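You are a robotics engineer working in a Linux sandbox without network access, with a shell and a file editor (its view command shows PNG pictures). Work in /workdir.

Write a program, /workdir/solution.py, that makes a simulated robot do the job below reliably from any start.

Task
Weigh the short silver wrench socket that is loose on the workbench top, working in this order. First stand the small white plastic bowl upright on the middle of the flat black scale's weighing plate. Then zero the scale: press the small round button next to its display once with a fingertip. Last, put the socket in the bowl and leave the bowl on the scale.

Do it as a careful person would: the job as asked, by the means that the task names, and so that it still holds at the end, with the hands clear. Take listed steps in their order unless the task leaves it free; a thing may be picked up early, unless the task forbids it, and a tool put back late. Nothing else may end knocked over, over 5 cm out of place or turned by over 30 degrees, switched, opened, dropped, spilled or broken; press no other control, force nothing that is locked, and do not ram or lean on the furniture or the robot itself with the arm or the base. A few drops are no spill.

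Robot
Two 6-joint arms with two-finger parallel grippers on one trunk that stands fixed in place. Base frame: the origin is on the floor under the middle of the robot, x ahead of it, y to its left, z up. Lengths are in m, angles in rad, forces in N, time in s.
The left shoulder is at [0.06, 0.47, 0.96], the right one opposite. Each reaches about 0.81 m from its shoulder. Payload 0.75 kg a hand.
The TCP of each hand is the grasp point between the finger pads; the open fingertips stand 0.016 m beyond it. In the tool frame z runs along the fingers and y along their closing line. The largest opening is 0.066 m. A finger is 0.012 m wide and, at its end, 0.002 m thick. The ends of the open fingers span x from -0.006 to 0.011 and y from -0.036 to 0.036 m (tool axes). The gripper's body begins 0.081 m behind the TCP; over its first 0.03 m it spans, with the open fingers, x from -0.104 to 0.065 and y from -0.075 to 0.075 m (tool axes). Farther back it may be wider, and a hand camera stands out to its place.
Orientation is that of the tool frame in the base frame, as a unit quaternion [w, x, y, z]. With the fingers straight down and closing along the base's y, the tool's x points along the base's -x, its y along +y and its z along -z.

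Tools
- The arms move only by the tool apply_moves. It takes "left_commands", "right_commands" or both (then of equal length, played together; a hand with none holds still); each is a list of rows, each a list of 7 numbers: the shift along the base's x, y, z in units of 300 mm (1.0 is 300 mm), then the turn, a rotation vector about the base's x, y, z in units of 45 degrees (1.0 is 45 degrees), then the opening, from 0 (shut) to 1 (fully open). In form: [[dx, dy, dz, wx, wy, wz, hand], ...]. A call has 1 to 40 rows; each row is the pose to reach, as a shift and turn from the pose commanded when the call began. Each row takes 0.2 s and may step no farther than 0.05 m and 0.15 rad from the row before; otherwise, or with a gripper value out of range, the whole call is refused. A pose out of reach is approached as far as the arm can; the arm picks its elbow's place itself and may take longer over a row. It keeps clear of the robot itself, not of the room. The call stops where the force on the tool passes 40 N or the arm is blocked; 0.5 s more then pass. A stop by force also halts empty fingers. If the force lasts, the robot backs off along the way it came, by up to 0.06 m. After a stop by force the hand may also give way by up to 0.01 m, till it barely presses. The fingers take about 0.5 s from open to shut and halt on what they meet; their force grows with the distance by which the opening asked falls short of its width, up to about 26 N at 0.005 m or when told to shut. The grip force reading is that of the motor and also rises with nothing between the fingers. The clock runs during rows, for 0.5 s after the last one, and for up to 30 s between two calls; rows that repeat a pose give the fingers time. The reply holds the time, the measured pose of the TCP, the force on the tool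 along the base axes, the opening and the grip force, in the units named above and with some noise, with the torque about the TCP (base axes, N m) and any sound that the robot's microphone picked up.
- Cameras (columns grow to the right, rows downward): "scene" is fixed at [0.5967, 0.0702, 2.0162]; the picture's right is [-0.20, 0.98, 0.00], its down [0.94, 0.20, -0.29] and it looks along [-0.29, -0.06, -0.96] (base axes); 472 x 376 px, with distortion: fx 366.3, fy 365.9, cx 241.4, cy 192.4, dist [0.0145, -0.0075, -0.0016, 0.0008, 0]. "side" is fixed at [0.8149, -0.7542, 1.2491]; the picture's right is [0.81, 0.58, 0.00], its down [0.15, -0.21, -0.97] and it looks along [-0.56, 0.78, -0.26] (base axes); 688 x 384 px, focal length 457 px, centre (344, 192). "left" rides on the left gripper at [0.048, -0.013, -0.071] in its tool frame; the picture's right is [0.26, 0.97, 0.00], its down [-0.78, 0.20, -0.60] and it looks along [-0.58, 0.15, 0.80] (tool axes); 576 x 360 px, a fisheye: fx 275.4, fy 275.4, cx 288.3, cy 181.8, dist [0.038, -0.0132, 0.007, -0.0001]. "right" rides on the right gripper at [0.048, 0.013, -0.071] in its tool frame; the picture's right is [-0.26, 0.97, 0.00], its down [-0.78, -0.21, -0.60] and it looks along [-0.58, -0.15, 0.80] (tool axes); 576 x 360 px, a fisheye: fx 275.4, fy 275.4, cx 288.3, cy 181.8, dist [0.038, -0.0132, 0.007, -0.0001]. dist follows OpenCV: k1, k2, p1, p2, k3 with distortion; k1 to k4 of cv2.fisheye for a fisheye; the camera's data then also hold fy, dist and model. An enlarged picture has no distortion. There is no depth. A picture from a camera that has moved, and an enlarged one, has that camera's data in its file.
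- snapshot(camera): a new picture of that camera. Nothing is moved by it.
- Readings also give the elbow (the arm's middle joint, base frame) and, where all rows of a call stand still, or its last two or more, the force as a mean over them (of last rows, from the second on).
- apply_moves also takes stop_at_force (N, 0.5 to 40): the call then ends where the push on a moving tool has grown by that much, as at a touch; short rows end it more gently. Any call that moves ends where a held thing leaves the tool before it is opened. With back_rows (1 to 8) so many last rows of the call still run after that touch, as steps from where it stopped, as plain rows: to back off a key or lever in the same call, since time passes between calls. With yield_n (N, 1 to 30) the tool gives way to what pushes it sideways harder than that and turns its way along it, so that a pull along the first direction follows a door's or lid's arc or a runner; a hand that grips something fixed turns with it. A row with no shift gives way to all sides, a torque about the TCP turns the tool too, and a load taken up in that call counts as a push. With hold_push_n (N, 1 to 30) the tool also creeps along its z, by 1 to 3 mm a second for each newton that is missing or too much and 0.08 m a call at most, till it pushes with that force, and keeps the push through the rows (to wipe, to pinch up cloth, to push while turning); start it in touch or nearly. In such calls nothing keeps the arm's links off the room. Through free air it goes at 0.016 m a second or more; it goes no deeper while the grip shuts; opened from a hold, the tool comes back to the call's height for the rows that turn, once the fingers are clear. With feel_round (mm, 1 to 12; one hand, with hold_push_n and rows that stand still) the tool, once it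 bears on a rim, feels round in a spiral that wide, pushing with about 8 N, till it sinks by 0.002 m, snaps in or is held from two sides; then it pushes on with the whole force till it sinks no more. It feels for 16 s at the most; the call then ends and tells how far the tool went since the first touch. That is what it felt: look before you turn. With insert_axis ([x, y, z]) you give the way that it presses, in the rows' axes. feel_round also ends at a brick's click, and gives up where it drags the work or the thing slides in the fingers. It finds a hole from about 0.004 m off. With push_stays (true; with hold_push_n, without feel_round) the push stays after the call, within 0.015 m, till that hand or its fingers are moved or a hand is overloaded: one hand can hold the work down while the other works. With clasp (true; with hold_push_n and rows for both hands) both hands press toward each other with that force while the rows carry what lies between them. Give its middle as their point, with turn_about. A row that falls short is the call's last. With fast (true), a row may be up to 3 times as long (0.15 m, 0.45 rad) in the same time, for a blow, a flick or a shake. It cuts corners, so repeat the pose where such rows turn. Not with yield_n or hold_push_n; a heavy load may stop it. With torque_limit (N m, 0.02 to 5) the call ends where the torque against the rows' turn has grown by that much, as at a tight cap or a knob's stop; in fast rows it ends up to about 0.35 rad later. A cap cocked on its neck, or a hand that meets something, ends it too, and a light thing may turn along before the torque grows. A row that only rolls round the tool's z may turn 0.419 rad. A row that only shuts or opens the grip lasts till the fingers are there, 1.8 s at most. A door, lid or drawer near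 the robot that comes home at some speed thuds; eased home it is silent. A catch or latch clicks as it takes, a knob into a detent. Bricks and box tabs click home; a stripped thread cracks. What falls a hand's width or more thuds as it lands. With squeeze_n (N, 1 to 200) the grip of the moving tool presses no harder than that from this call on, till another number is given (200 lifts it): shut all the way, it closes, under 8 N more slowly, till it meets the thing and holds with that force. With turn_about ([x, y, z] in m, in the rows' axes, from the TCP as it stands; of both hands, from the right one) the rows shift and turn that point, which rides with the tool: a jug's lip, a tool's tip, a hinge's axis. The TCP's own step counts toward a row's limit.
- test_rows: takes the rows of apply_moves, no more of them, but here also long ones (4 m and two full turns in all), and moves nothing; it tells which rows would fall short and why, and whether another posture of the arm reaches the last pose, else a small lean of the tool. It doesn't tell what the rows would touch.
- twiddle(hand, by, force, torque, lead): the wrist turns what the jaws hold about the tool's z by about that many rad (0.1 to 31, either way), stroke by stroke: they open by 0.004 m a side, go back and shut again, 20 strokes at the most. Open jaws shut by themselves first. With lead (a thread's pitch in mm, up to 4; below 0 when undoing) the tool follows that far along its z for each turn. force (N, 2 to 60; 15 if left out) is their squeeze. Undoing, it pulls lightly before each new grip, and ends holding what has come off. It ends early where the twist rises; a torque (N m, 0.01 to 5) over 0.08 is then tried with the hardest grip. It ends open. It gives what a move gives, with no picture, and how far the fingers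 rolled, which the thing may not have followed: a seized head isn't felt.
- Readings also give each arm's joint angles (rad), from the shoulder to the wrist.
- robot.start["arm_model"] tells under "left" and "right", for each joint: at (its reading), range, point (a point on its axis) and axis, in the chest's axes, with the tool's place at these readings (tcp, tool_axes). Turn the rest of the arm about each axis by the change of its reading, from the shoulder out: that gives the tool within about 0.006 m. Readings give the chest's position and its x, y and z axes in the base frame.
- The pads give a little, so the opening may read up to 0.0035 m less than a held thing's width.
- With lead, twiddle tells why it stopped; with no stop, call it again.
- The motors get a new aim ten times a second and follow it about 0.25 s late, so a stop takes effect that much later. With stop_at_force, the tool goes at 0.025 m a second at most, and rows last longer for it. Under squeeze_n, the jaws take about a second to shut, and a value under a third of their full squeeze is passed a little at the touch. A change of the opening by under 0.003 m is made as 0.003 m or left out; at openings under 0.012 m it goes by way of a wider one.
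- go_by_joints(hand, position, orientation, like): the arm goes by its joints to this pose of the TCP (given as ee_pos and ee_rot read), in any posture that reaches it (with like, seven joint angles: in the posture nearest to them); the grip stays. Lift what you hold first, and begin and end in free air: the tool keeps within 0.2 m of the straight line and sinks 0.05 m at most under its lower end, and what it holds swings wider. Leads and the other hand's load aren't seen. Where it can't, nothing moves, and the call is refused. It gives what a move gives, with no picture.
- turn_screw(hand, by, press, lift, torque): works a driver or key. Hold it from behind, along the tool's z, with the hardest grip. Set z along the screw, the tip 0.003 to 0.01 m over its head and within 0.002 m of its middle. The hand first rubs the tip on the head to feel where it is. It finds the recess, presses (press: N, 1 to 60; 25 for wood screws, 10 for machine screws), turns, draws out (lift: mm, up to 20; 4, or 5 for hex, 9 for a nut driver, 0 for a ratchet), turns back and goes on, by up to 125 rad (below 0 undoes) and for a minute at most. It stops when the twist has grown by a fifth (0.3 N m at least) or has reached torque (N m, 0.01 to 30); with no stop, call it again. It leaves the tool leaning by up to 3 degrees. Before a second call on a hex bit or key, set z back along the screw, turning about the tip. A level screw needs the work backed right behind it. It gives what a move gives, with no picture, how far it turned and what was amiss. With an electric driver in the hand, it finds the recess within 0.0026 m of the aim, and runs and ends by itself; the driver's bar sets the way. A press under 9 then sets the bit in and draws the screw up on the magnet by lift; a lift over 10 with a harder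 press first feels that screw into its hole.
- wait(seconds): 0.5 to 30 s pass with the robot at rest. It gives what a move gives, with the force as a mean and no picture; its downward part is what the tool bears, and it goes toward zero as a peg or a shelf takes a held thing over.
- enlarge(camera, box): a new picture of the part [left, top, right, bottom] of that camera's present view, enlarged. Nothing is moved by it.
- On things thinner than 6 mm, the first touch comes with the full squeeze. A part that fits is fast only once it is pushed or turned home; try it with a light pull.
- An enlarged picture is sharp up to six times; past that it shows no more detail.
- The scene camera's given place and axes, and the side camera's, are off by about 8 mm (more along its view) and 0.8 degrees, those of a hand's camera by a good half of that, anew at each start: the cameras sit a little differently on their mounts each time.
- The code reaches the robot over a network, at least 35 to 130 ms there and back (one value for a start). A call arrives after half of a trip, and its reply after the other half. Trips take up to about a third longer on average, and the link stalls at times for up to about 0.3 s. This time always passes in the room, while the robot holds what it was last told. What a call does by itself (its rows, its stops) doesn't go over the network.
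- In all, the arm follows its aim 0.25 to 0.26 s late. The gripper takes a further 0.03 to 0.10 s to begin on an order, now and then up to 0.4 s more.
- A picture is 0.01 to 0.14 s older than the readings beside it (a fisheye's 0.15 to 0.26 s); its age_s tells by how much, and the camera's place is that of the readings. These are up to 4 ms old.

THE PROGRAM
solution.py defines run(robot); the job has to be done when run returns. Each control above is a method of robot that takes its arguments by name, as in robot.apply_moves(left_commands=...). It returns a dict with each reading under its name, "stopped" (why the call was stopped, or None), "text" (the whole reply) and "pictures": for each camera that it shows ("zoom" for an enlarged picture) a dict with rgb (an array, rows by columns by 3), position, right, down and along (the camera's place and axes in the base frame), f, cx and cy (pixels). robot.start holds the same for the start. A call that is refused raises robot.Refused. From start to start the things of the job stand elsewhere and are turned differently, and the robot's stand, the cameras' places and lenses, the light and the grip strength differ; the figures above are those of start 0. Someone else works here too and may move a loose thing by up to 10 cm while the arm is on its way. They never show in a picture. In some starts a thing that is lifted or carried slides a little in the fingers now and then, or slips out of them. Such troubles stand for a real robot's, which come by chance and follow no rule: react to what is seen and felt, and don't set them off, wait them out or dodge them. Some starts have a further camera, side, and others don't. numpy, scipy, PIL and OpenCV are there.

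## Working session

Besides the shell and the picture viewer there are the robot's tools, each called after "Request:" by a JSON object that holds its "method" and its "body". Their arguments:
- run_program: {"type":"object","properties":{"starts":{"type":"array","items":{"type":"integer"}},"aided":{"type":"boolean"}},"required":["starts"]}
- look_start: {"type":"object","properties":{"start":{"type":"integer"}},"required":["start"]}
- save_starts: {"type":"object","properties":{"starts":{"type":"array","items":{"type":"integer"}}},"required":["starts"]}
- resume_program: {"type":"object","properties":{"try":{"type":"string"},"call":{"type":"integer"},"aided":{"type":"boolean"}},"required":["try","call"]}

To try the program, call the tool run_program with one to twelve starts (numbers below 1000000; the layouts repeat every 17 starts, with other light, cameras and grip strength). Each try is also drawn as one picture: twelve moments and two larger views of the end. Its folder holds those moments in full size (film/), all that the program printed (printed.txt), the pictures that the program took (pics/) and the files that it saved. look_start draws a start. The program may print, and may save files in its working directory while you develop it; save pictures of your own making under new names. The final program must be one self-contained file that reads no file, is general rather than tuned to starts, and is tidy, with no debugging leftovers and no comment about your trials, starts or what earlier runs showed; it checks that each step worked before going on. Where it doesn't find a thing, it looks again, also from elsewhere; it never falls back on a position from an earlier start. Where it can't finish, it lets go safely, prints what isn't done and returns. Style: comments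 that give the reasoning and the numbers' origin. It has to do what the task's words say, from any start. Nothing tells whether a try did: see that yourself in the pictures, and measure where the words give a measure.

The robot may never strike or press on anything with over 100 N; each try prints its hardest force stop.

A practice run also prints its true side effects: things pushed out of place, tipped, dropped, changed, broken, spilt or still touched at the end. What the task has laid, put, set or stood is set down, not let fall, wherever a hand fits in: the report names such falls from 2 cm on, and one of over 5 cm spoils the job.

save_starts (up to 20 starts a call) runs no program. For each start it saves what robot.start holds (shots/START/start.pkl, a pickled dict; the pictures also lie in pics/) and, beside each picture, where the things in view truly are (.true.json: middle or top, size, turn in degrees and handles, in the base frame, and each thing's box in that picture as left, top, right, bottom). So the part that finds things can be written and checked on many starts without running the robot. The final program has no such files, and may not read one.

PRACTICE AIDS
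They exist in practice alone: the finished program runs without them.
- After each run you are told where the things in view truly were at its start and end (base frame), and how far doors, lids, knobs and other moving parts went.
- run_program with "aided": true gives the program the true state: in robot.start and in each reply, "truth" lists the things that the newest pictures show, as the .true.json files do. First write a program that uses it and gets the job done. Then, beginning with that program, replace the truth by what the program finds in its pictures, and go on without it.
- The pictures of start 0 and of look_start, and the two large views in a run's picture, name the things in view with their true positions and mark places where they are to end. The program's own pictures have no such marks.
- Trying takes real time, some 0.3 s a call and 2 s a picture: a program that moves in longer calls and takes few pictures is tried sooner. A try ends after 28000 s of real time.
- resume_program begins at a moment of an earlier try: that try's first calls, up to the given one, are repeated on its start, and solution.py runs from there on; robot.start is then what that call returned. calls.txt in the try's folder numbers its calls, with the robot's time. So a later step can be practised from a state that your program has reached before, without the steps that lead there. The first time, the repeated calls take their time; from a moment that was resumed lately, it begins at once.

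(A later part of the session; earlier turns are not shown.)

```bash
cd /workdir/dev; wc -l p*.py dbg.py; cat build.sh; cat p1_geom.py p2_arm.py
```

```text
  117 p1_geom.py
  197 p2_arm.py
  255 p3_vision.py
  232 p4_things.py
  262 p5_room.py
  429 p6_job.py
   83 dbg.py
 1575 total
#!/bin/sh
cd /workdir/dev; cat p1_geom.py p2_arm.py p3_vision.py p4_things.py p5_room.py p6_job.py "$@" > ../solution.py
[ $# -gt 0 ] && sed -i 's/return np.sum(slope\[seen\] > 0.12) > 40/return _cnt(np.sum(slope[seen] > 0.12), seen.sum()) > 40/' ../solution.py
python -m pyflakes ../solution.py 2>/dev/null | head; python -c "import ast;ast.parse(open('../solution.py').read())"
"""Weighs the socket: bowl onto the plate, scale zeroed, socket into the bowl.

The scene camera finds the things by fitting their outlines to its picture. Neither it nor the
arms are true to better than a centimetre, so a hand looks at each thing with its own camera before
it touches it. Between the steps the arms are parked, and a fresh look decides what comes next.
Lengths are in metres and angles in radians.
"""
import contextlib
import itertools
import re

import cv2
import numpy as np
from scipy import ndimage
from scipy.spatial import ConvexHull
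from scipy.spatial.transform import Rotation

# ----------------------------------------------------------------------------- geometry

UP = np.array([0.0, 0.0, 1.0])
DOWN = np.diag([-1.0, 1.0, -1.0])   # fingers straight down, closing along the base's y


def unit(v):
    v = np.asarray(v, float)
    return v / np.maximum(np.linalg.norm(v, axis=-1, keepdims=True), 1e-12)


def degrees(first, last, step):
    """A range given in degrees, with both ends."""
    return np.radians(np.arange(first, last + step / 2, step))


def rot(vector):
    return Rotation.from_rotvec(vector).as_matrix()


def rot_vector(matrix):
    return Rotation.from_matrix(matrix).as_rotvec()


def rot_x(a):
    c, s = np.cos(a), np.sin(a)
    return np.array([[1, 0, 0], [0, c, -s], [0, s, c]])


def rot_y(a):
    c, s = np.cos(a), np.sin(a)
    return np.array([[c, 0, s], [0, 1, 0], [-s, 0, c]])


def rot_z(a):
    c, s = np.cos(a), np.sin(a)
    return np.array([[c, -s, 0], [s, c, 0], [0, 0, 1]])


def align(a, b):
    """The shortest turn that takes direction a to direction b."""
    axis = np.cross(unit(a), unit(b))
    return rot(unit(axis) * np.arctan2(np.linalg.norm(axis), unit(a) @ unit(b)))


def angle(a, b):
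    return float(np.arccos(np.clip(unit(a) @ unit(b), -1, 1)))


def bearing(v):
    return float(np.arctan2(v[1], v[0]))


def flat(v):
    return float(np.hypot(v[0], v[1]))


def leaning(heading, lean, roll=0.0):
    """Fingers pointing down and, by `lean`, toward `heading`; then rolled about themselves."""
    return rot_z(heading) @ rot_y(-lean) @ DOWN @ rot_z(roll)


class Pose:
    """A place p and axes R (columns)."""

    def __init__(self, p, R=None):
        self.p = np.array(p, float)
        self.R = np.eye(3) if R is None else np.array(R, float)

    def __matmul__(self, other):
        return Pose(self.at(other.p), self.R @ other.R)

    def at(self, points):
        return np.asarray(points, float) @ self.R.T + self.p

    def local(self, points):
        return (np.asarray(points, float) - self.p) @ self.R

    def inverse(self):
        return Pose(-self.p @ self.R, self.R.T)

    def shifted(self, by):
        return Pose(self.p + by, self.R)

    def distance(self, other):
        """In metres, a radian counting as 0.3 m: about the ratio of a row's two limits."""
        return max(np.linalg.norm(other.p - self.p), 0.3 * np.linalg.norm(rot_vector(other.R @ self.R.T)))

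    def toward(self, other, share):
        turn = rot(share * rot_vector(other.R @ self.R.T))
        return Pose(self.p + share * (other.p - self.p), turn @ self.R)


class Trouble(Exception):
    """A step that cannot be done or did not work."""


class Overload(Trouble):
    """A move that was stopped by the force on the tool."""


# ----------------------------------------------------------------------------- the arms

FULL_OPENING = 0.066
EASY_SPAN = 0.58    # shoulder to wrist; the straight arm's is 0.606
ALONG_FOREARM = np.array([[0.0, 0, 1], [0, 1, 0], [-1, 0, 0]])  # tool axes with a straight wrist


class Arm:
    """One arm. All poses given to it or taken from it are in the frame of the survey;
    `shift` and `skew` hold how the hand truly lies against what its motors read."""

    def __init__(self, robot, side):
        self.robot, self.side = robot, side
        model = robot.start["arm_model"][side]
        joints = np.array(model["point"])
        self.shoulder = joints[1] + robot.start["chest position"]
        self.upper = np.linalg.norm(joints[3] - joints[1])
        self.fore = np.linalg.norm(joints[5] - joints[3])
        self.reach = np.linalg.norm(np.array(model["tcp"]) - joints[5])
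        self.shift, self.skew = np.zeros(3), np.eye(3)
        self.take(robot.start)
        self.restart(self.read, False)
        self.opening = self.width

    def restart(self, command, anchored):
        """`command` is the pose that the next rows count from, `aim` where the joints are meant to be."""
        self.command, self.anchored = command, anchored
        self.aim, self.way = self.inverse(self.bent(self.read, 0.2)), np.zeros(6)

    def take(self, reply):
        w, x, y, z = reply[self.side + "_ee_rot"]
        self.read = Pose(reply[self.side + "_ee_pos"], Rotation.from_quat([x, y, z, w]).as_matrix())
        self.width = reply[self.side + "_width"]
        self.angles = [float(a) for a in reply[self.side + "_joint angles"]]

    @property
    def pose(self):
        return self.to_true(self.read)

    def to_true(self, read):
        return Pose(read.p + self.shift, self.skew @ read.R)

    def to_read(self, pose):
        return Pose(pose.p - self.shift, self.skew.T @ pose.R)

    def inverse(self, read):
        """Waist, upper arm's elevation, elbow's bend and the three wrist angles (elbow up)."""
        wrist = read.p - self.reach * read.R[:, 2] - self.shoulder
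        span = np.linalg.norm(wrist)
        waist = bearing(wrist)
        at_shoulder, at_wrist = (
            np.arccos(np.clip((a * a + span * span - b * b) / (2 * a * span), -1, 1))
            for a, b in ((self.upper, self.fore), (self.fore, self.upper)))
        rise, bend = np.arctan2(wrist[2], flat(wrist)) + at_shoulder, at_shoulder + at_wrist
        m = (rot_z(waist) @ rot_y(bend - rise)).T @ read.R @ ALONG_FOREARM.T
        return np.array([waist, rise, bend, np.arctan2(m[1, 0], -m[2, 0]),
                         np.arccos(np.clip(m[0, 0], -1, 1)), np.arctan2(m[0, 1], m[0, 2])])

    def forward(self, q):
        upper, fore = rot_z(q[0]) @ rot_y(-q[1]), rot_z(q[0]) @ rot_y(q[2] - q[1])
        R = fore @ rot_x(q[3]) @ rot_y(q[4]) @ rot_x(q[5]) @ ALONG_FOREARM
        return Pose(self.shoulder + self.upper * upper[:, 0] + self.fore * fore[:, 0]
                    + self.reach * R[:, 2], R)

    def bent(self, read, bend):
        """Drawn toward the shoulder until the elbow is bent by at least so much."""
        wrist = read.p - self.reach * read.R[:, 2] - self.shoulder
        span = (self.upper + self.fore) * np.cos(bend / 2)
        return read.shifted(-unit(wrist) * max(0.0, np.linalg.norm(wrist) - span))

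    def joints(self, pose):
        return self.inverse(self.bent(self.to_read(pose), 0.2))

    def wrist(self, pose):
        """The wrist's centre, from the shoulder."""
        read = self.to_read(pose)
        return read.p - self.reach * read.R[:, 2] - self.shoulder

    def reaches(self, pose, bend=0.35):
        """Within the joints' ranges with some room, and the elbow bent by at least so much."""
        q = self.inverse(self.to_read(pose))
        return bool(bend <= q[2] < 2.4 and abs(q[3]) < 1.6 and 0.25 < q[4] < 2.1
                    and abs(q[5]) < 2.8)

    def strain(self, pose):
        """A cost for planning: the last centimetres of reach and a twisted wrist are avoided."""
        q = self.joints(pose)
        return (60 * max(0.0, np.linalg.norm(self.wrist(pose)) - EASY_SPAN)
                + 0.3 * abs(q[3]) + 0.1 * abs(q[5]))

    def above(self, pose, height):
        """That much higher, and drawn back as far as the reach asks."""
        wrist = self.wrist(pose)
        span = max(np.linalg.norm(wrist), EASY_SPAN)
        out = min(flat(wrist), np.sqrt(max(span ** 2 - (wrist[2] + height) ** 2, 0.01)))
        return pose.shifted(unit(wrist * [1, 1, 0]) * (out - flat(wrist)) + height * UP)

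    def lag(self, q):
        """How far the joints come to rest from their commands (fitted to their readings). Gravity
        pulls them down, and friction holds each back against the `way` it turned last. At the
        shoulder both grow with the reach, and come to as much as 3 cm at the tool. A nearly
        straight elbow hangs low whichever way it turned."""
        out = self.upper * np.cos(q[1]) + self.fore * np.cos(q[1] - q[2])
        elbow = 0.008 * min(q[2], 1.0)
        sag = np.array([0, -0.055 * out, 0.014 - elbow, 0, 0, 0])
        return sag - self.way * [0.003, 0.045 * out, elbow, 0.0015, 0.005, 0.002]

    def follow(self, path):
        """Runs through joint values, a row each, sent ahead by the lag. The first row only takes
        up the friction; otherwise the elbow would start before the shoulder, and the tool dip.
        An elbow that is not to turn is left slack, so that its friction does not read as force."""
        ways, turned = [self.way * [1, 1, 0, 1, 1, 1]], self.aim
        for q in path:
            moves = np.abs(q - turned) > 0.002
            ways.append(np.where(moves, np.sign(q - turned), ways[-1]))
            turned = np.where(moves, q, turned)
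        goals = []
        for q, self.way in zip([self.aim, *path], [ways[1], *ways[1:]]):
            goals.append(self.bent(self.forward(q - self.lag(q)), 0.1))
        self.aim = path[-1]
        self.send(goals)
        if not self.anchored:       # reading and lag tell the commanded pose to a few millimetres
            self.aim = self.joints(self.pose)
            self.command = self.forward(self.aim - self.lag(self.aim))

    def send(self, goals):
        """Sends commanded poses as rows, in as many rows and calls as the limits need."""
        poses, last = [], self.command
        for goal in goals:
            parts = int(last.distance(goal) / 0.042) + 1
            poses += [last.toward(goal, (k + 1) / parts) for k in range(parts)]
            last = goal
        grip = float(np.clip(self.opening / FULL_OPENING, 0, 1))
        while poses:
            rows = []
            for pose in poses[:40]:
                turn = rot_vector(pose.R @ self.command.R.T)
                if np.linalg.norm(turn) > 2.4:
                    break
                rows.append([*((pose.p - self.command.p) / 0.3).tolist(),
                             *(turn / (np.pi / 4)).tolist(), grip])
            reply = self.robot.apply_moves(**{self.side + "_commands": rows})
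            self.take(reply)
            if reply["stopped"]:
                self.restart(self.read, False)
                why = reply["stopped"].split(";")[0]
                raise (Overload if "force" in why else Trouble)(f"the {self.side} arm was {why}")
            short = re.search(r"out of reach.*?row (\d+)", reply["text"])    # such a row is a call's last
            done = int(short.group(1)) if short else len(rows)
            self.command, poses = poses[done - 1], poses[done:]
            self.anchored &= not short

    def anchor(self, pose):
        """Rows count from the commanded pose, which no reading tells; a goal given outright does."""
        goal = self.to_read(pose)
        x, y, z, w = Rotation.from_matrix(goal.R).as_quat().tolist()
        reply = self.robot.go_by_joints(hand=self.side, position=goal.p.tolist(),
                                        orientation=[w, x, y, z], like=self.angles)
        self.take(reply)
        self.restart(self.read if reply["stopped"] else goal, not reply["stopped"])

    def glide(self, poses, step, resumes=2):
        """Through poses by about `step` metres a row, starting and ending gently. Near full stretch
        the elbow turns far for little way, so a radian of it counts as a quarter of a metre.
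        There the joints' friction alone reads as 35 to 40 N, so such a stop is not final at once."""
        joints = np.array([self.aim, *map(self.joints, poses)])
        gone = np.cumsum([0] + [max(self.forward(a).distance(self.forward(b)), 0.25 * abs(b - a)[2], 1e-9)
                                for a, b in zip(joints, joints[1:])])
        t = np.linspace(0, 1, int(1.3 * gone[-1] / step) + 3)[1:]
        marks = gone[-1] * (t - 0.3 * np.sin(2 * np.pi * t) / (2 * np.pi))
        try:
            self.follow(np.column_stack([np.interp(marks, gone, q) for q in joints.T]))
        except Overload:
            if not resumes or self.aim[2] > 0.7:
                raise
            passed = int(np.argmin([self.pose.distance(pose) for pose in poses])) + 1
            self.glide(poses[passed:] or poses[-1:], step, resumes - 1)
            self.glide(poses[-1:], step, 0)     # the commanded pose was not known the first time

    def move(self, goal, step=0.012):
        """A short way; over some centimetres the joints' own path is straight to a millimetre."""
        self.glide([goal], step)

    def rise(self, height, step=0.012):
        """From the aim, not from the reading, so that a stretched arm rises by its shoulder alone."""
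        self.move(self.above(self.to_true(self.forward(self.aim)), height), step)

    def settle(self, goal, within):
        """Aims beyond a pose by what the friction has left of the way to it."""
        miss = goal.p - self.pose.p
        if np.linalg.norm(miss) > within:
            self.move(goal.shifted(0.7 * miss))

    def grip(self, opening):
        self.opening = opening
        self.send([self.command] * 2)
```

```bash
cd /workdir/dev; cat p3_vision.py p4_things.py
```

```text
# ----------------------------------------------------------------------------- seeing


class View:
    """A picture with its camera, and the parts of it that something is known to hide."""

    def __init__(self, picture, camera=None):
        self.rgb = picture["rgb"].astype(np.float32)
        self.camera = camera or self.given(picture)
        self.focal = np.array([picture["f"], picture.get("fy", picture["f"])], float)
        self.middle = np.array([picture["cx"], picture["cy"]], float) - 0.5     # from a pixel's middle
        self.model, self.dist = picture.get("model"), picture.get("dist")
        self.covers = []

    @staticmethod
    def given(picture):
        u, _, vt = np.linalg.svd(np.column_stack([picture[k] for k in ("right", "down", "along")]))
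        return Pose(picture["position"], u @ vt)

    def project(self, points):
        v = self.camera.local(points)
        k = self.dist
        if self.model == "fisheye":
            r = np.hypot(v[..., 0], v[..., 1]) + 1e-12
            t = np.minimum(np.arctan2(r, v[..., 2]), 1.5)
            t2 = t * t
            xy = v[..., :2] * (t * (1 + t2 * (k[0] + t2 * (k[1] + t2 * (k[2] + t2 * k[3])))) / r)[..., None]
        else:
            xy = v[..., :2] / np.maximum(v[..., 2:], 1e-4)
            if k is not None:
                x, y = np.clip(xy[..., 0], -1.3, 1.3), np.clip(xy[..., 1], -1.3, 1.3)
                r2 = x * x + y * y
                g = 1 + r2 * (k[0] + r2 * (k[1] + r2 * k[4]))
                xy = np.stack([x * g + 2 * k[2] * x * y + k[3] * (r2 + 2 * x * x),
                               y * g + k[2] * (r2 + 2 * y * y) + 2 * k[3] * x * y], -1)
        return xy * self.focal + self.middle

    def pixels_per_metre(self, point):
        return self.focal[0] / np.linalg.norm(point - self.camera.p)

    def at_height(self, points, z):
        """Points slid along their lines of sight to that height."""
        eye = self.camera.p
        return eye + (points - eye) * (z - eye[2]) / (points[..., 2:] - eye[2])

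    def directions(self, points):
        """Stereographic, so that a finger right beside the lens has a finite outline."""
        v = unit(self.camera.local(points))
        return 2 * v[..., :2] / np.maximum(1 + v[..., 2:], 0.3)

    def cover(self, points, margin=0.01):
        """Marks the outline of these points, and `margin` rad round it, as hidden."""
        sides = ConvexHull(self.directions(points)).equations
        self.covers.append(sides - [0, 0, margin])

    def sees(self, points):
        uv = self.project(points)
        height, width = self.rgb.shape[:2]
        seen = np.all((uv > 2) & (uv < [width - 3, height - 3]), axis=-1)
        if self.model == "fisheye":   # its corners are black
            seen &= np.linalg.norm(uv - self.middle, axis=-1) < 0.53 * width
        if self.covers:
            s = self.directions(points)
            for sides in self.covers:
                near = seen.copy()
                for side in sides:
                    near &= s @ side[:2] + side[2] < 0
                seen &= ~near
        return seen

    def sample(self, uv, blur=0.0):
        rgb = cv2.GaussianBlur(self.rgb, (0, 0), blur) if blur > 0.4 else self.rgb
        uv = uv.astype(np.float32)
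        return cv2.remap(rgb, uv[..., 0], uv[..., 1], cv2.INTER_LINEAR,
                         borderMode=cv2.BORDER_REPLICATE)

    def plane(self, frame, half, cell):
        """The picture laid on the xy plane of a frame (rows along x): colours, seen, points."""
        a, b = (cell * np.arange(-round(h / cell), round(h / cell) + 1) for h in half)
        points = frame.at(np.stack(np.broadcast_arrays(a[:, None], b[None, :], 0.0), -1))
        blur = 0.45 * cell * self.pixels_per_metre(frame.p)
        return self.sample(self.project(points), blur), self.sees(points), points


class Edges:
    """Points of a thing's outlines in its own frame. The tangents run anticlockwise as seen;
    `colour` weighs the change of red, green and blue going outward (all zero: any change)."""

    def __init__(self, *parts):
        self.points = np.vstack([p[0] for p in parts])
        self.tangents = unit(np.vstack([p[1] for p in parts]))
        self.colour = np.vstack([np.broadcast_to(p[2], p[0].shape) for p in parts]).astype(float)
        self.any = ~self.colour.any(axis=1)


def circle(radius, z, count):
    a = 2 * np.pi * (np.arange(count) + 0.5) / count
    c, s = np.cos(a), np.sin(a)
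    return np.column_stack([radius * c, radius * s, z + 0 * a]), np.column_stack([-s, c, 0 * a])


def strokes(corners, spacing, closed=True):
    """Points along straight sides, keeping off the corners."""
    corners = np.asarray(corners, float)
    points, tangents = [], []
    for a, b in list(zip(corners, np.roll(corners, -1, axis=0)))[:None if closed else -1]:
        count = max(1, round(np.linalg.norm(b - a) / spacing))
        points.append(a + np.outer((np.arange(count) + 1) / (count + 1), b - a))
        tangents.append(np.tile(b - a, (count, 1)))
    return np.vstack(points), np.vstack(tangents)


def spins(first, last, step):
    """Turns about the vertical, given in degrees, as rotation vectors."""
    return np.outer(degrees(first, last, step), UP)


UNTURNED = np.zeros((1, 3))
UNDECIDED = 0.25    # the score of a hidden part of an outline: about what clutter gets by chance


def floor(rgb):
    """Added to colours before their ratios are taken. The grain in a colour's weakest part grows
    with its strongest, and would pass for edges on the red caddy."""
    return 15 + 0.3 * np.ptp(rgb, axis=-1, keepdims=True)


def summits(score, apart, count):
    """The rows and columns of the highest local maxima."""
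    peaks = np.argwhere(score == ndimage.maximum_filter(score, apart))
    return peaks[np.argsort(-score[tuple(peaks.T)])[:count]]


def search(view, model, pose, half, cell, normal=None, turns=UNTURNED, sizes=(1.0,), count=5):
    """Slides a model's outlines over a plane through `pose` and returns the best poses with their
    scores. The plane faces the camera unless `normal` is given; `sizes` try other distances."""
    eye = view.camera.p
    frame = Pose(pose.p, align(UP, eye - pose.p if normal is None else normal))

    def on_plane(points):
        p, e = frame.local(points), frame.local(eye)
        return (e + (p - e) * (e[2] / (e[2] - p[:, 2]))[:, None])[:, :2]

    tries = []
    for turn in turns:
        turned = Pose(pose.p, pose.R @ rot(turn))
        edges = model(turned.local(eye))
        at = on_plane(turned.at(edges.points))
        along = unit(on_plane(turned.at(edges.points + 1e-4 * edges.tangents)) - at)
        tries += [(turned, size, edges, np.rint(at * size / cell).astype(int),
                   along[:, ::-1] * [1, -1]) for size in sizes]
    pad = max(np.abs(t[3]).max() for t in tries) + 1
    rgb, seen, points = view.plane(frame, [h + pad * cell for h in half], cell)
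    log = cv2.GaussianBlur(np.log(rgb + floor(rgb)), (0, 0), 0.8)
    slope = np.stack(np.gradient(log, axis=(0, 1)), 2)
    rows, columns = seen.shape[0] - 2 * pad, seen.shape[1] - 2 * pad
    maps = {}

    def agreement(colour, sector):
        """How well each cell looks like such an edge."""
        key = (tuple(colour), sector)
        if key not in maps:
            n = np.array([np.cos(sector * np.pi / 12), np.sin(sector * np.pi / 12)], np.float32)
            if colour.any():
                g = slope @ colour.astype(np.float32)
                across, size = np.maximum(g @ n, 0), np.linalg.norm(g, axis=2)
            else:
                across = np.linalg.norm(np.einsum("ijkc,k->ijc", slope, n), axis=2) / 1.5
                size = np.linalg.norm(slope, axis=(2, 3)) / 1.5
            maps[key] = np.where(seen, (across / (size + 1e-6)) ** 4 * size / (size + 0.04), UNDECIDED)
        return maps[key]

    found = []
    for turned, size, edges, at, outward in tries:
        score = np.zeros((rows, columns), np.float32)
        sectors = np.rint(np.arctan2(outward[:, 1], outward[:, 0]) * 12 / np.pi).astype(int) % 24
        for (i, j), colour, sector in zip(at + pad, edges.colour, sectors):
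            score += agreement(colour, sector)[i:i + rows, j:j + columns]
        for i, j in summits(score, 5, count):
            p = points[i + pad, j + pad]
            found.append((score[i, j] / len(at), p, Pose(eye + (p - eye) / size, turned.R)))
    best = []       # they must differ in place or in tilt
    for score, p, candidate in sorted(found, key=lambda f: -f[0]):
        if len(best) < count and all(np.linalg.norm(p - at) > 2.5 * cell
                                     or angle(candidate.R[:, 2], other.R[:, 2]) > 0.1 for _, at, other in best):
            best.append((score, p, candidate))
    return {candidate: score for score, _, candidate in best}


class Fit:
    """A model's pose drawn onto the edges of a picture.
    seen: the share of its outlines in view; match: the share of those that lie on an edge."""

    def __init__(self, view, model, pose, reach, tolerance, spread=(0.02, 0.05), expected=None):
        """reach, tolerance: how far off an edge may be at first and at last (m).
        spread: how far place and axes are thought to lie from `expected` (m, rad)."""
        self.pose, self.seen, self.match = pose, 0.0, 0.0
        expected = expected or pose
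        prior = 1 / np.concatenate([np.broadcast_to(s, 3) for s in spread])
        for span in np.r_[np.geomspace(reach, 2.5 * tolerance, 5), 2.5 * tolerance]:
            edges = model(self.pose.local(view.camera.p))
            density = view.pixels_per_metre(self.pose.p)
            found = self.measure(view, edges, max(span * density, 2.5))
            if found is None:
                return
            keep, target, outward, strength = found
            points = edges.points[keep]
            slack = max(span / 2.5 * density, 0.8)
            for _ in range(3):
                world = self.pose.at(points)
                uv = view.project(world)
                miss = np.sum((target - uv) * outward, axis=1)
                by_place = np.column_stack([np.sum((view.project(world + 1e-5 * e) - uv) * outward, 1)
                                            for e in np.eye(3)]) / 1e-5
                jacobian = np.hstack([by_place, np.cross(world - self.pose.p, by_place)])
                weight = np.sqrt(strength) / (1 + (miss / slack) ** 2) / slack
                off = np.r_[expected.p - self.pose.p, rot_vector(expected.R @ self.pose.R.T)]
                system = np.vstack([jacobian * weight[:, None], np.diag(prior)])
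                step = np.linalg.lstsq(system, np.r_[miss * weight, off * prior], rcond=None)[0]
                self.pose = Pose(self.pose.p + step[:3], rot(step[3:]) @ self.pose.R)
        miss = np.sum((target - view.project(self.pose.at(points))) * outward, axis=1)
        hits = (np.abs(miss) < slack) & (strength > 0.35)
        self.seen, self.match = float(keep.mean()), float(hits.mean())

    def measure(self, view, edges, span):
        """For each point in view, the likeliest edge within `span` pixels across the outline."""
        world = self.pose.at(edges.points)
        keep = view.sees(world)
        if keep.sum() < 10:
            return None
        uv = view.project(world[keep])
        along = unit(view.project(self.pose.at(edges.points + 1e-4 * edges.tangents)[keep]) - uv)
        outward = along[:, ::-1] * [-1, 1]
        steps = np.arange(-np.ceil(span) - 3, np.ceil(span) + 3.1, 0.5)
        lines = uv[:, None] + steps[None, :, None] * outward[:, None]
        profile = sum(view.sample(lines + k * along[:, None]) for k in (-1.2, 0, 1.2)) / 3
        slope = 2 * ndimage.gaussian_filter1d(profile, 1.6, axis=1, order=1)
        slope /= (profile + floor(profile)).mean(axis=1, keepdims=True)
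        answer = np.where(edges.any[keep, None], np.linalg.norm(slope, axis=2) / 1.5,
                          np.einsum("nsc,nc->ns", slope, edges.colour[keep]))
        inner = answer[:, 1:-1]
        peaks = (inner >= answer[:, :-2]) & (inner > answer[:, 2:]) & (np.abs(steps[1:-1]) <= span)
        liking = np.sqrt(np.maximum(inner, 0)) * np.exp(-0.5 * (steps[1:-1] / span) ** 2) * peaks
        k, n = liking.argmax(axis=1) + 1, np.arange(len(uv))
        before, at, after = answer[n, k - 1], answer[n, k], answer[n, k + 1]
        between = np.clip(0.5 * (after - before) / np.maximum(2 * at - before - after, 1e-9), -1, 1)
        at = np.where(liking.max(axis=1) > 0, at, 0)
        return (keep, uv + (steps[k] + 0.5 * between)[:, None] * outward, outward,
                at ** 2 / (at ** 2 + 0.03 ** 2))

    @property
    def score(self):
        return self.match * np.sqrt(self.seen)


# ----------------------------------------------------------------------------- the things
# Sizes in metres, measured in enlarged pictures.

# The scale's frame: middle of its top, x from the display toward the weighing plate.
SCALE_HALF, SCALE_CORNER, SCALE_HEIGHT = np.array([0.11, 0.085]), 0.016, 0.018
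DISPLAY, DISPLAY_HALF = np.array([-0.086, 0.0, 0.0005]), np.array([0.012, 0.030])
BUTTON = np.array([-0.086, -0.0545, 0.003])
PLATE = np.array([0.018, 0.0, 0.0])     # the middle of what the display's strip leaves free
# The bowl's and the socket's frames: middle of the top, z up.
RIM, FOOT, BOWL_HEIGHT, BOWL_FLOOR = 0.065, 0.043, 0.076, 0.004
WALL_LEAN = np.arctan2(RIM - FOOT, BOWL_HEIGHT)
SOCKET_RADIUS, SOCKET_HEIGHT = 0.013, 0.028
HEXAGON, SQUARE, HEXAGON_DEPTH = 0.0099, 0.0067, 0.016      # its two holes, from middle to corner

ANY = (0, 0, 0)
DARKER, BRIGHTER = (-0.33, -0.34, -0.33), (0.33, 0.34, 0.33)
LESS_BLUE = (0, 0, -1)      # wood, the red caddy and the black plate all have little blue
WARMER = (1, 0, -0.7)        # wood beside the plate, but not the gleam on the plate's bevel


def scale_outline():
    x, y = SCALE_HALF
    c, d = SCALE_CORNER, 0.293 * SCALE_CORNER
    sides = [strokes([a, b], 0.011, closed=False) for a, b in (
        ([x, c - y, 0], [x, y - c, 0]), ([x - c, y, 0], [c - x, y, 0]),
        ([-x, y - c, 0], [-x, c - y, 0]), ([c - x, -y, 0], [x - c, -y, 0]))]
    signs = np.array([[1, 1, 0], [-1, 1, 0], [-1, -1, 0], [1, -1, 0]])
    sides.append((signs * [x - d, y - d, 0], np.cross(UP, signs)))
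    outline = np.vstack([s[0] for s in sides]) - 0.002 * UP, np.vstack([s[1] for s in sides])
    display = strokes(DISPLAY + signs * [*DISPLAY_HALF, 0], 0.005)
    return Edges((*outline, WARMER), (*display, DARKER))


SCALE_EDGES = scale_outline()


def scale_model(eye):
    return SCALE_EDGES


def bowl_model(eye):
    """The rim and, where the camera sees the wall from outside, the wall's outline."""
    rim, along = circle(RIM, 0, 72)
    limit = (RIM + eye[2] * np.tan(WALL_LEAN)) / max(flat(eye), 1e-6)
    outside = unit(rim) @ unit([eye[0], eye[1], 0]) > limit
    parts = [(rim[~outside], along[~outside], LESS_BLUE)]
    if outside.sum() > 3:
        parts.append((rim[outside], along[outside], ANY))
        for sign in (-1, 1):
            side = rot_z(bearing(eye) + sign * np.arccos(np.clip(limit, -1, 1)))[:, 0]
            ends = [RIM * side, FOOT * side - BOWL_HEIGHT * UP]
            parts.append((*strokes(ends[::-sign], 0.009, closed=False), LESS_BLUE))
    return Edges(*parts)


def socket_model(eye):
    """The top with its hexagon, and what shows through that of the square hole under it.
    The top mirrors the wooden ceiling, and may be lighter or darker than the bench."""
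    square, along = strokes(circle(SQUARE, -HEXAGON_DEPTH, 4)[0], 0.003)
    through = square + (eye - square) * HEXAGON_DEPTH / (eye[2] + HEXAGON_DEPTH)
    shows = np.hypot(*through[:, :2].T) < 0.75 * HEXAGON
    return Edges((*circle(SOCKET_RADIUS - 0.0002, 0, 24), ANY), (square[shows], along[shows], BRIGHTER),
                 (*strokes(circle(HEXAGON, 0, 6)[0], 0.0026), BRIGHTER))


def inverted_model(eye):
    """The socket's other end: a face with a chamfer of 1.2 mm, and the square hole."""
    return Edges((*circle(SOCKET_RADIUS - 0.0012, 0, 24), ANY),
                 (*strokes(circle(SQUARE, 0, 4)[0], 0.0024), BRIGHTER))


def lying_model(eye):
    """The socket on its side, its axis along x. Chrome mirrors the bench, so only the band that
    mirrors the room shows, as lengthwise streaks: 50 degrees to each side of the mid-way to the eye."""
    middle = 0.5 * np.arctan2(eye[1], eye[2] + SOCKET_RADIUS)

    def skin(x, a):
        return np.column_stack(np.broadcast_arrays(
            x, SOCKET_RADIUS * np.sin(middle + a), SOCKET_RADIUS * (np.cos(middle + a) - 1)))

    a, x = np.radians(np.linspace(-45, 45, 12)), 0.4 * SOCKET_HEIGHT * np.linspace(-1, 1, 6)
    ends = [(skin(end, a), skin(end, a + 0.01) - skin(end, a), ANY)
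            for end in (-SOCKET_HEIGHT / 2, SOCKET_HEIGHT / 2)]
    streaks = [(skin(x, sign * side), np.tile([1, 0, 0], (len(x), 1)), ANY)
               for side in degrees(18, 52, 17) for sign in (-1, 1)]
    return Edges(*ends, *streaks)


BOWL_POINTS = np.vstack([circle(RIM, 0, 24)[0], circle(FOOT, -BOWL_HEIGHT, 24)[0]])
SOCKET_POINTS = np.vstack([circle(SOCKET_RADIUS, z, 12)[0] for z in (0, -SOCKET_HEIGHT)])
LYING_POINTS = (SOCKET_POINTS + SOCKET_HEIGHT / 2 * UP) @ rot_y(np.pi / 2).T - SOCKET_RADIUS * UP
SCALE_POINTS = np.vstack([SCALE_EDGES.points, SCALE_EDGES.points * [1, 1, 0] - SCALE_HEIGHT * UP])


class Thing(Pose):
    """A thing's pose, with the way it stands and how well that fitted the picture."""

    def __init__(self, p, R, kind, score=0.0):
        super().__init__(p, R)
        self.kind, self.score = kind, score


class Kind:
    """A thing to look for, standing in one way: its model, points of its body, how closely its
    outline is known (m), and what shares of that must be in view and must lie on edges."""

    def __init__(self, name, model, points, tolerance, seen, match, turns=UNTURNED):
        self.name, self.model, self.points, self.turns = name, model, points, turns
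        self.lean = np.hypot(*turns[:, :2].T).max()
        self.tolerance, self.seen, self.match = tolerance, seen, match
        self.radius, self.height = np.hypot(*points[:, :2].T).max(), -points[:, 2].min()

    def in_view(self, view, pose):
        """The share of its outlines that a picture would show if the thing stood there."""
        return view.sees(pose.at(self.model(pose.local(view.camera.p)).points)).mean()

    def locate(self, view, guess, half, tilt=0.02, depth=0.02, seen=None):
        """The best fit within `half` of a guess, whose tilt (rad) and height (m) may be off
        by about so much; None where nothing fits."""
        share = depth / np.linalg.norm(guess.p - view.camera.p)
        sizes = 1 + share * np.linspace(-1, 1, 2 * int(share / 0.04 + 0.5) + 1) if share > 0.02 else [1]
        cell = max(1.5 * self.tolerance, 0.8 / view.pixels_per_metre(guess.p), half / 90)
        spread = max(depth, 0.01), tilt + 0.3 * self.lean
        fits = [Fit(view, self.model, pose, 5 * self.tolerance, self.tolerance, spread)
                for pose in search(view, self.model, guess, (half, half), cell, UP, self.turns, sizes)]
        return surest(Thing(fit.pose.p, fit.pose.R, self, fit.score) for fit in fits
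                      if fit.match >= self.match and fit.seen >= (seen or self.seen))


class Streaked(Kind):
    """Streaks lie anywhere and tell no size, so such a thing is only slid along at the guess's
    height. Its middle is nearly blank: three quarters of the full score are a perfect match."""

    def locate(self, view, guess, half, seen=None, **_):
        cell = max(self.tolerance, 0.8 / view.pixels_per_metre(guess.p))
        (pose, score), = search(view, self.model, guess, (half, half), cell, UP, self.turns, count=1).items()
        share = self.in_view(view, pose)
        match = (score - UNDECIDED * (1 - share)) / max(share, 0.1) / 0.75
        if match < self.match or share < (seen or self.seen):
            return None
        return Thing(pose.p, pose.R, self, match * np.sqrt(share))


def surest(things):
    return max(filter(None, things), default=None, key=lambda thing: thing.score - thing.kind.match)


def convincing(things):
    """Where nothing tells the place beforehand, a part of some other thing's outline may fit
    by chance. So a fit has to be well above the mark, or else the best of all and well in view."""
    fair = []
    for thing in filter(None, things):
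        if thing.score > thing.kind.match + 0.15:
            return thing
        if thing.score > 0.8 * thing.kind.match:
            fair.append(thing)
    return surest(fair)


def locate(kinds, *where, **doubts):
    """Tries the ways that a thing may stand, the likeliest first."""
    return next(filter(None, (kind.locate(*where, **doubts) for kind in kinds)), None)


SCALE = Kind("scale", scale_model, SCALE_POINTS, 0.0012, 0.35, 0.75, spins(-3, 3, 3))
BOWL = Kind("bowl", bowl_model, BOWL_POINTS, 0.0015, 0.3, 0.75)
# With its foot caught on the scale's edge, a bowl leans by 12 to 23 degrees.
PROPPED = Kind("bowl", bowl_model, BOWL_POINTS, 0.0015, 0.3, 0.75, circle(0.3, 0, 8)[0])
SOCKET = Kind("socket", socket_model, SOCKET_POINTS, 0.0006, 0.6, 0.62, spins(0, 170, 10))
# After a fall, the socket may stand on its other end or lie on its side.
INVERTED = Kind("socket", inverted_model, SOCKET_POINTS, 0.0006, 0.6, 0.72, spins(0, 80, 10))
LYING = Streaked("socket", lying_model, LYING_POINTS, 0.001, 0.6, 0.6, spins(-90, 80, 10))
FALLEN = (INVERTED, LYING)
SCALES, BOWLS, SOCKETS = (SCALE,), (BOWL, PROPPED), (SOCKET, *FALLEN)


def shows_zero(view, scale):
    """Whether the display reads "0 g"; None where it cannot be read."""
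    rgb, seen, _ = view.plane(Pose(scale.at(DISPLAY), scale.R), DISPLAY_HALF - 0.0015, 0.0004)
    grey = rgb.mean(axis=2)
    ink = grey < 0.5 * (np.percentile(grey, 75) + np.percentile(grey, 2))
    columns, count = ndimage.label(ink.sum(axis=0) >= 4)
    if not seen.all() or not 0.05 < ink.mean() < 0.45 or count < 2:
        return None
    digits = ink[:, np.argmax(columns == 2):]      # the "g" comes first, seen from the right
    rows, columns = (np.flatnonzero(digits.sum(axis=k) >= 3) for k in (1, 0))
    if len(rows) == 0 or len(columns) == 0:
        return None
    digits = digits[rows[0]:rows[-1] + 1, columns[0]:columns[-1] + 1]
    height, width = digits.shape
    # A lone nought is narrower than high, with a hollow through most of its height.
    hollow = not digits[height // 4:height - height // 4, width // 2].any()
    return bool(0.5 * height < width < 0.9 * height and hollow)


# The hand in its tool frame. A finger's sections from its end back: z, least and most x,
# and how far its inner and outer face stand out from the opening.
FINGER = np.array([[0.016, -0.0012, 0.0083, 0.0, 0.003], [-0.02, -0.0139, 0.0161, 0.0033, 0.0173],
                   [-0.033, -0.023, 0.021, 0.005, 0.025], [-0.043, -0.027, 0.030, 0.006, 0.028],
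                   [-0.052, -0.029, 0.030, 0.007, 0.030], [-0.058, -0.021, 0.021, 0.007, 0.030],
                   [-0.074, -0.021, 0.021, 0.007, 0.030]])
TIP = np.array([0.0035, 0.0, 0.016])    # the middle of the shut fingers' end


def finger_corners(sections, width, sign):
    return np.array([[[x, sign * (width / 2 + y), z] for x in (least, most) for y in (inner, outer)]
                     for z, least, most, inner, outer in sections])


def finger_model(width):
    """The ends of the open fingers as the hand's camera sees them."""
    parts = []
    for sign in (-1, 1):
        corners = finger_corners(FINGER[:2], width, sign)
        for line in (corners[:, 3], corners[:, 0], corners[0, [0, 2]]):
            parts.append((*strokes(line, 0.0016, closed=False), ANY))
    edges = Edges(*parts)
    return lambda eye: edges


def hand_points(side, width):
    """Points 4 mm apart on those edges of a hand that can meet something first."""
    camera = 0.015 if side == "right" else -0.015
    wires = [finger_corners(FINGER, width, sign)[:, k] for sign in (-1, 1) for k in (1, 3)]
    wires += [[[x, -0.078, z], [x, 0.078, z]] for x in (-0.019, 0, 0.019) for z in (-0.074, -0.102)]
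    wires += [[[x, -0.03, -0.098], [x, 0.03, -0.098]] for x in (-0.036, 0.036)]
    wires += [[[0.02, y, -0.084], [0.046, y, -0.081], [0.057, y, -0.071], [0.068, y, -0.083]]
              for y in (camera - 0.008, camera + 0.008)]        # the hand's camera
    wires += [[[-0.037, y, -0.118], [-0.06, y, -0.12], [-0.105, y, -0.099], [-0.115, y, -0.122]]
              for y in (-0.028, 0, 0.028)]                      # the box on the back of the hand
    return np.vstack([np.vstack([wire, strokes(wire, 0.004, closed=False)[0]]) for wire in wires])
```

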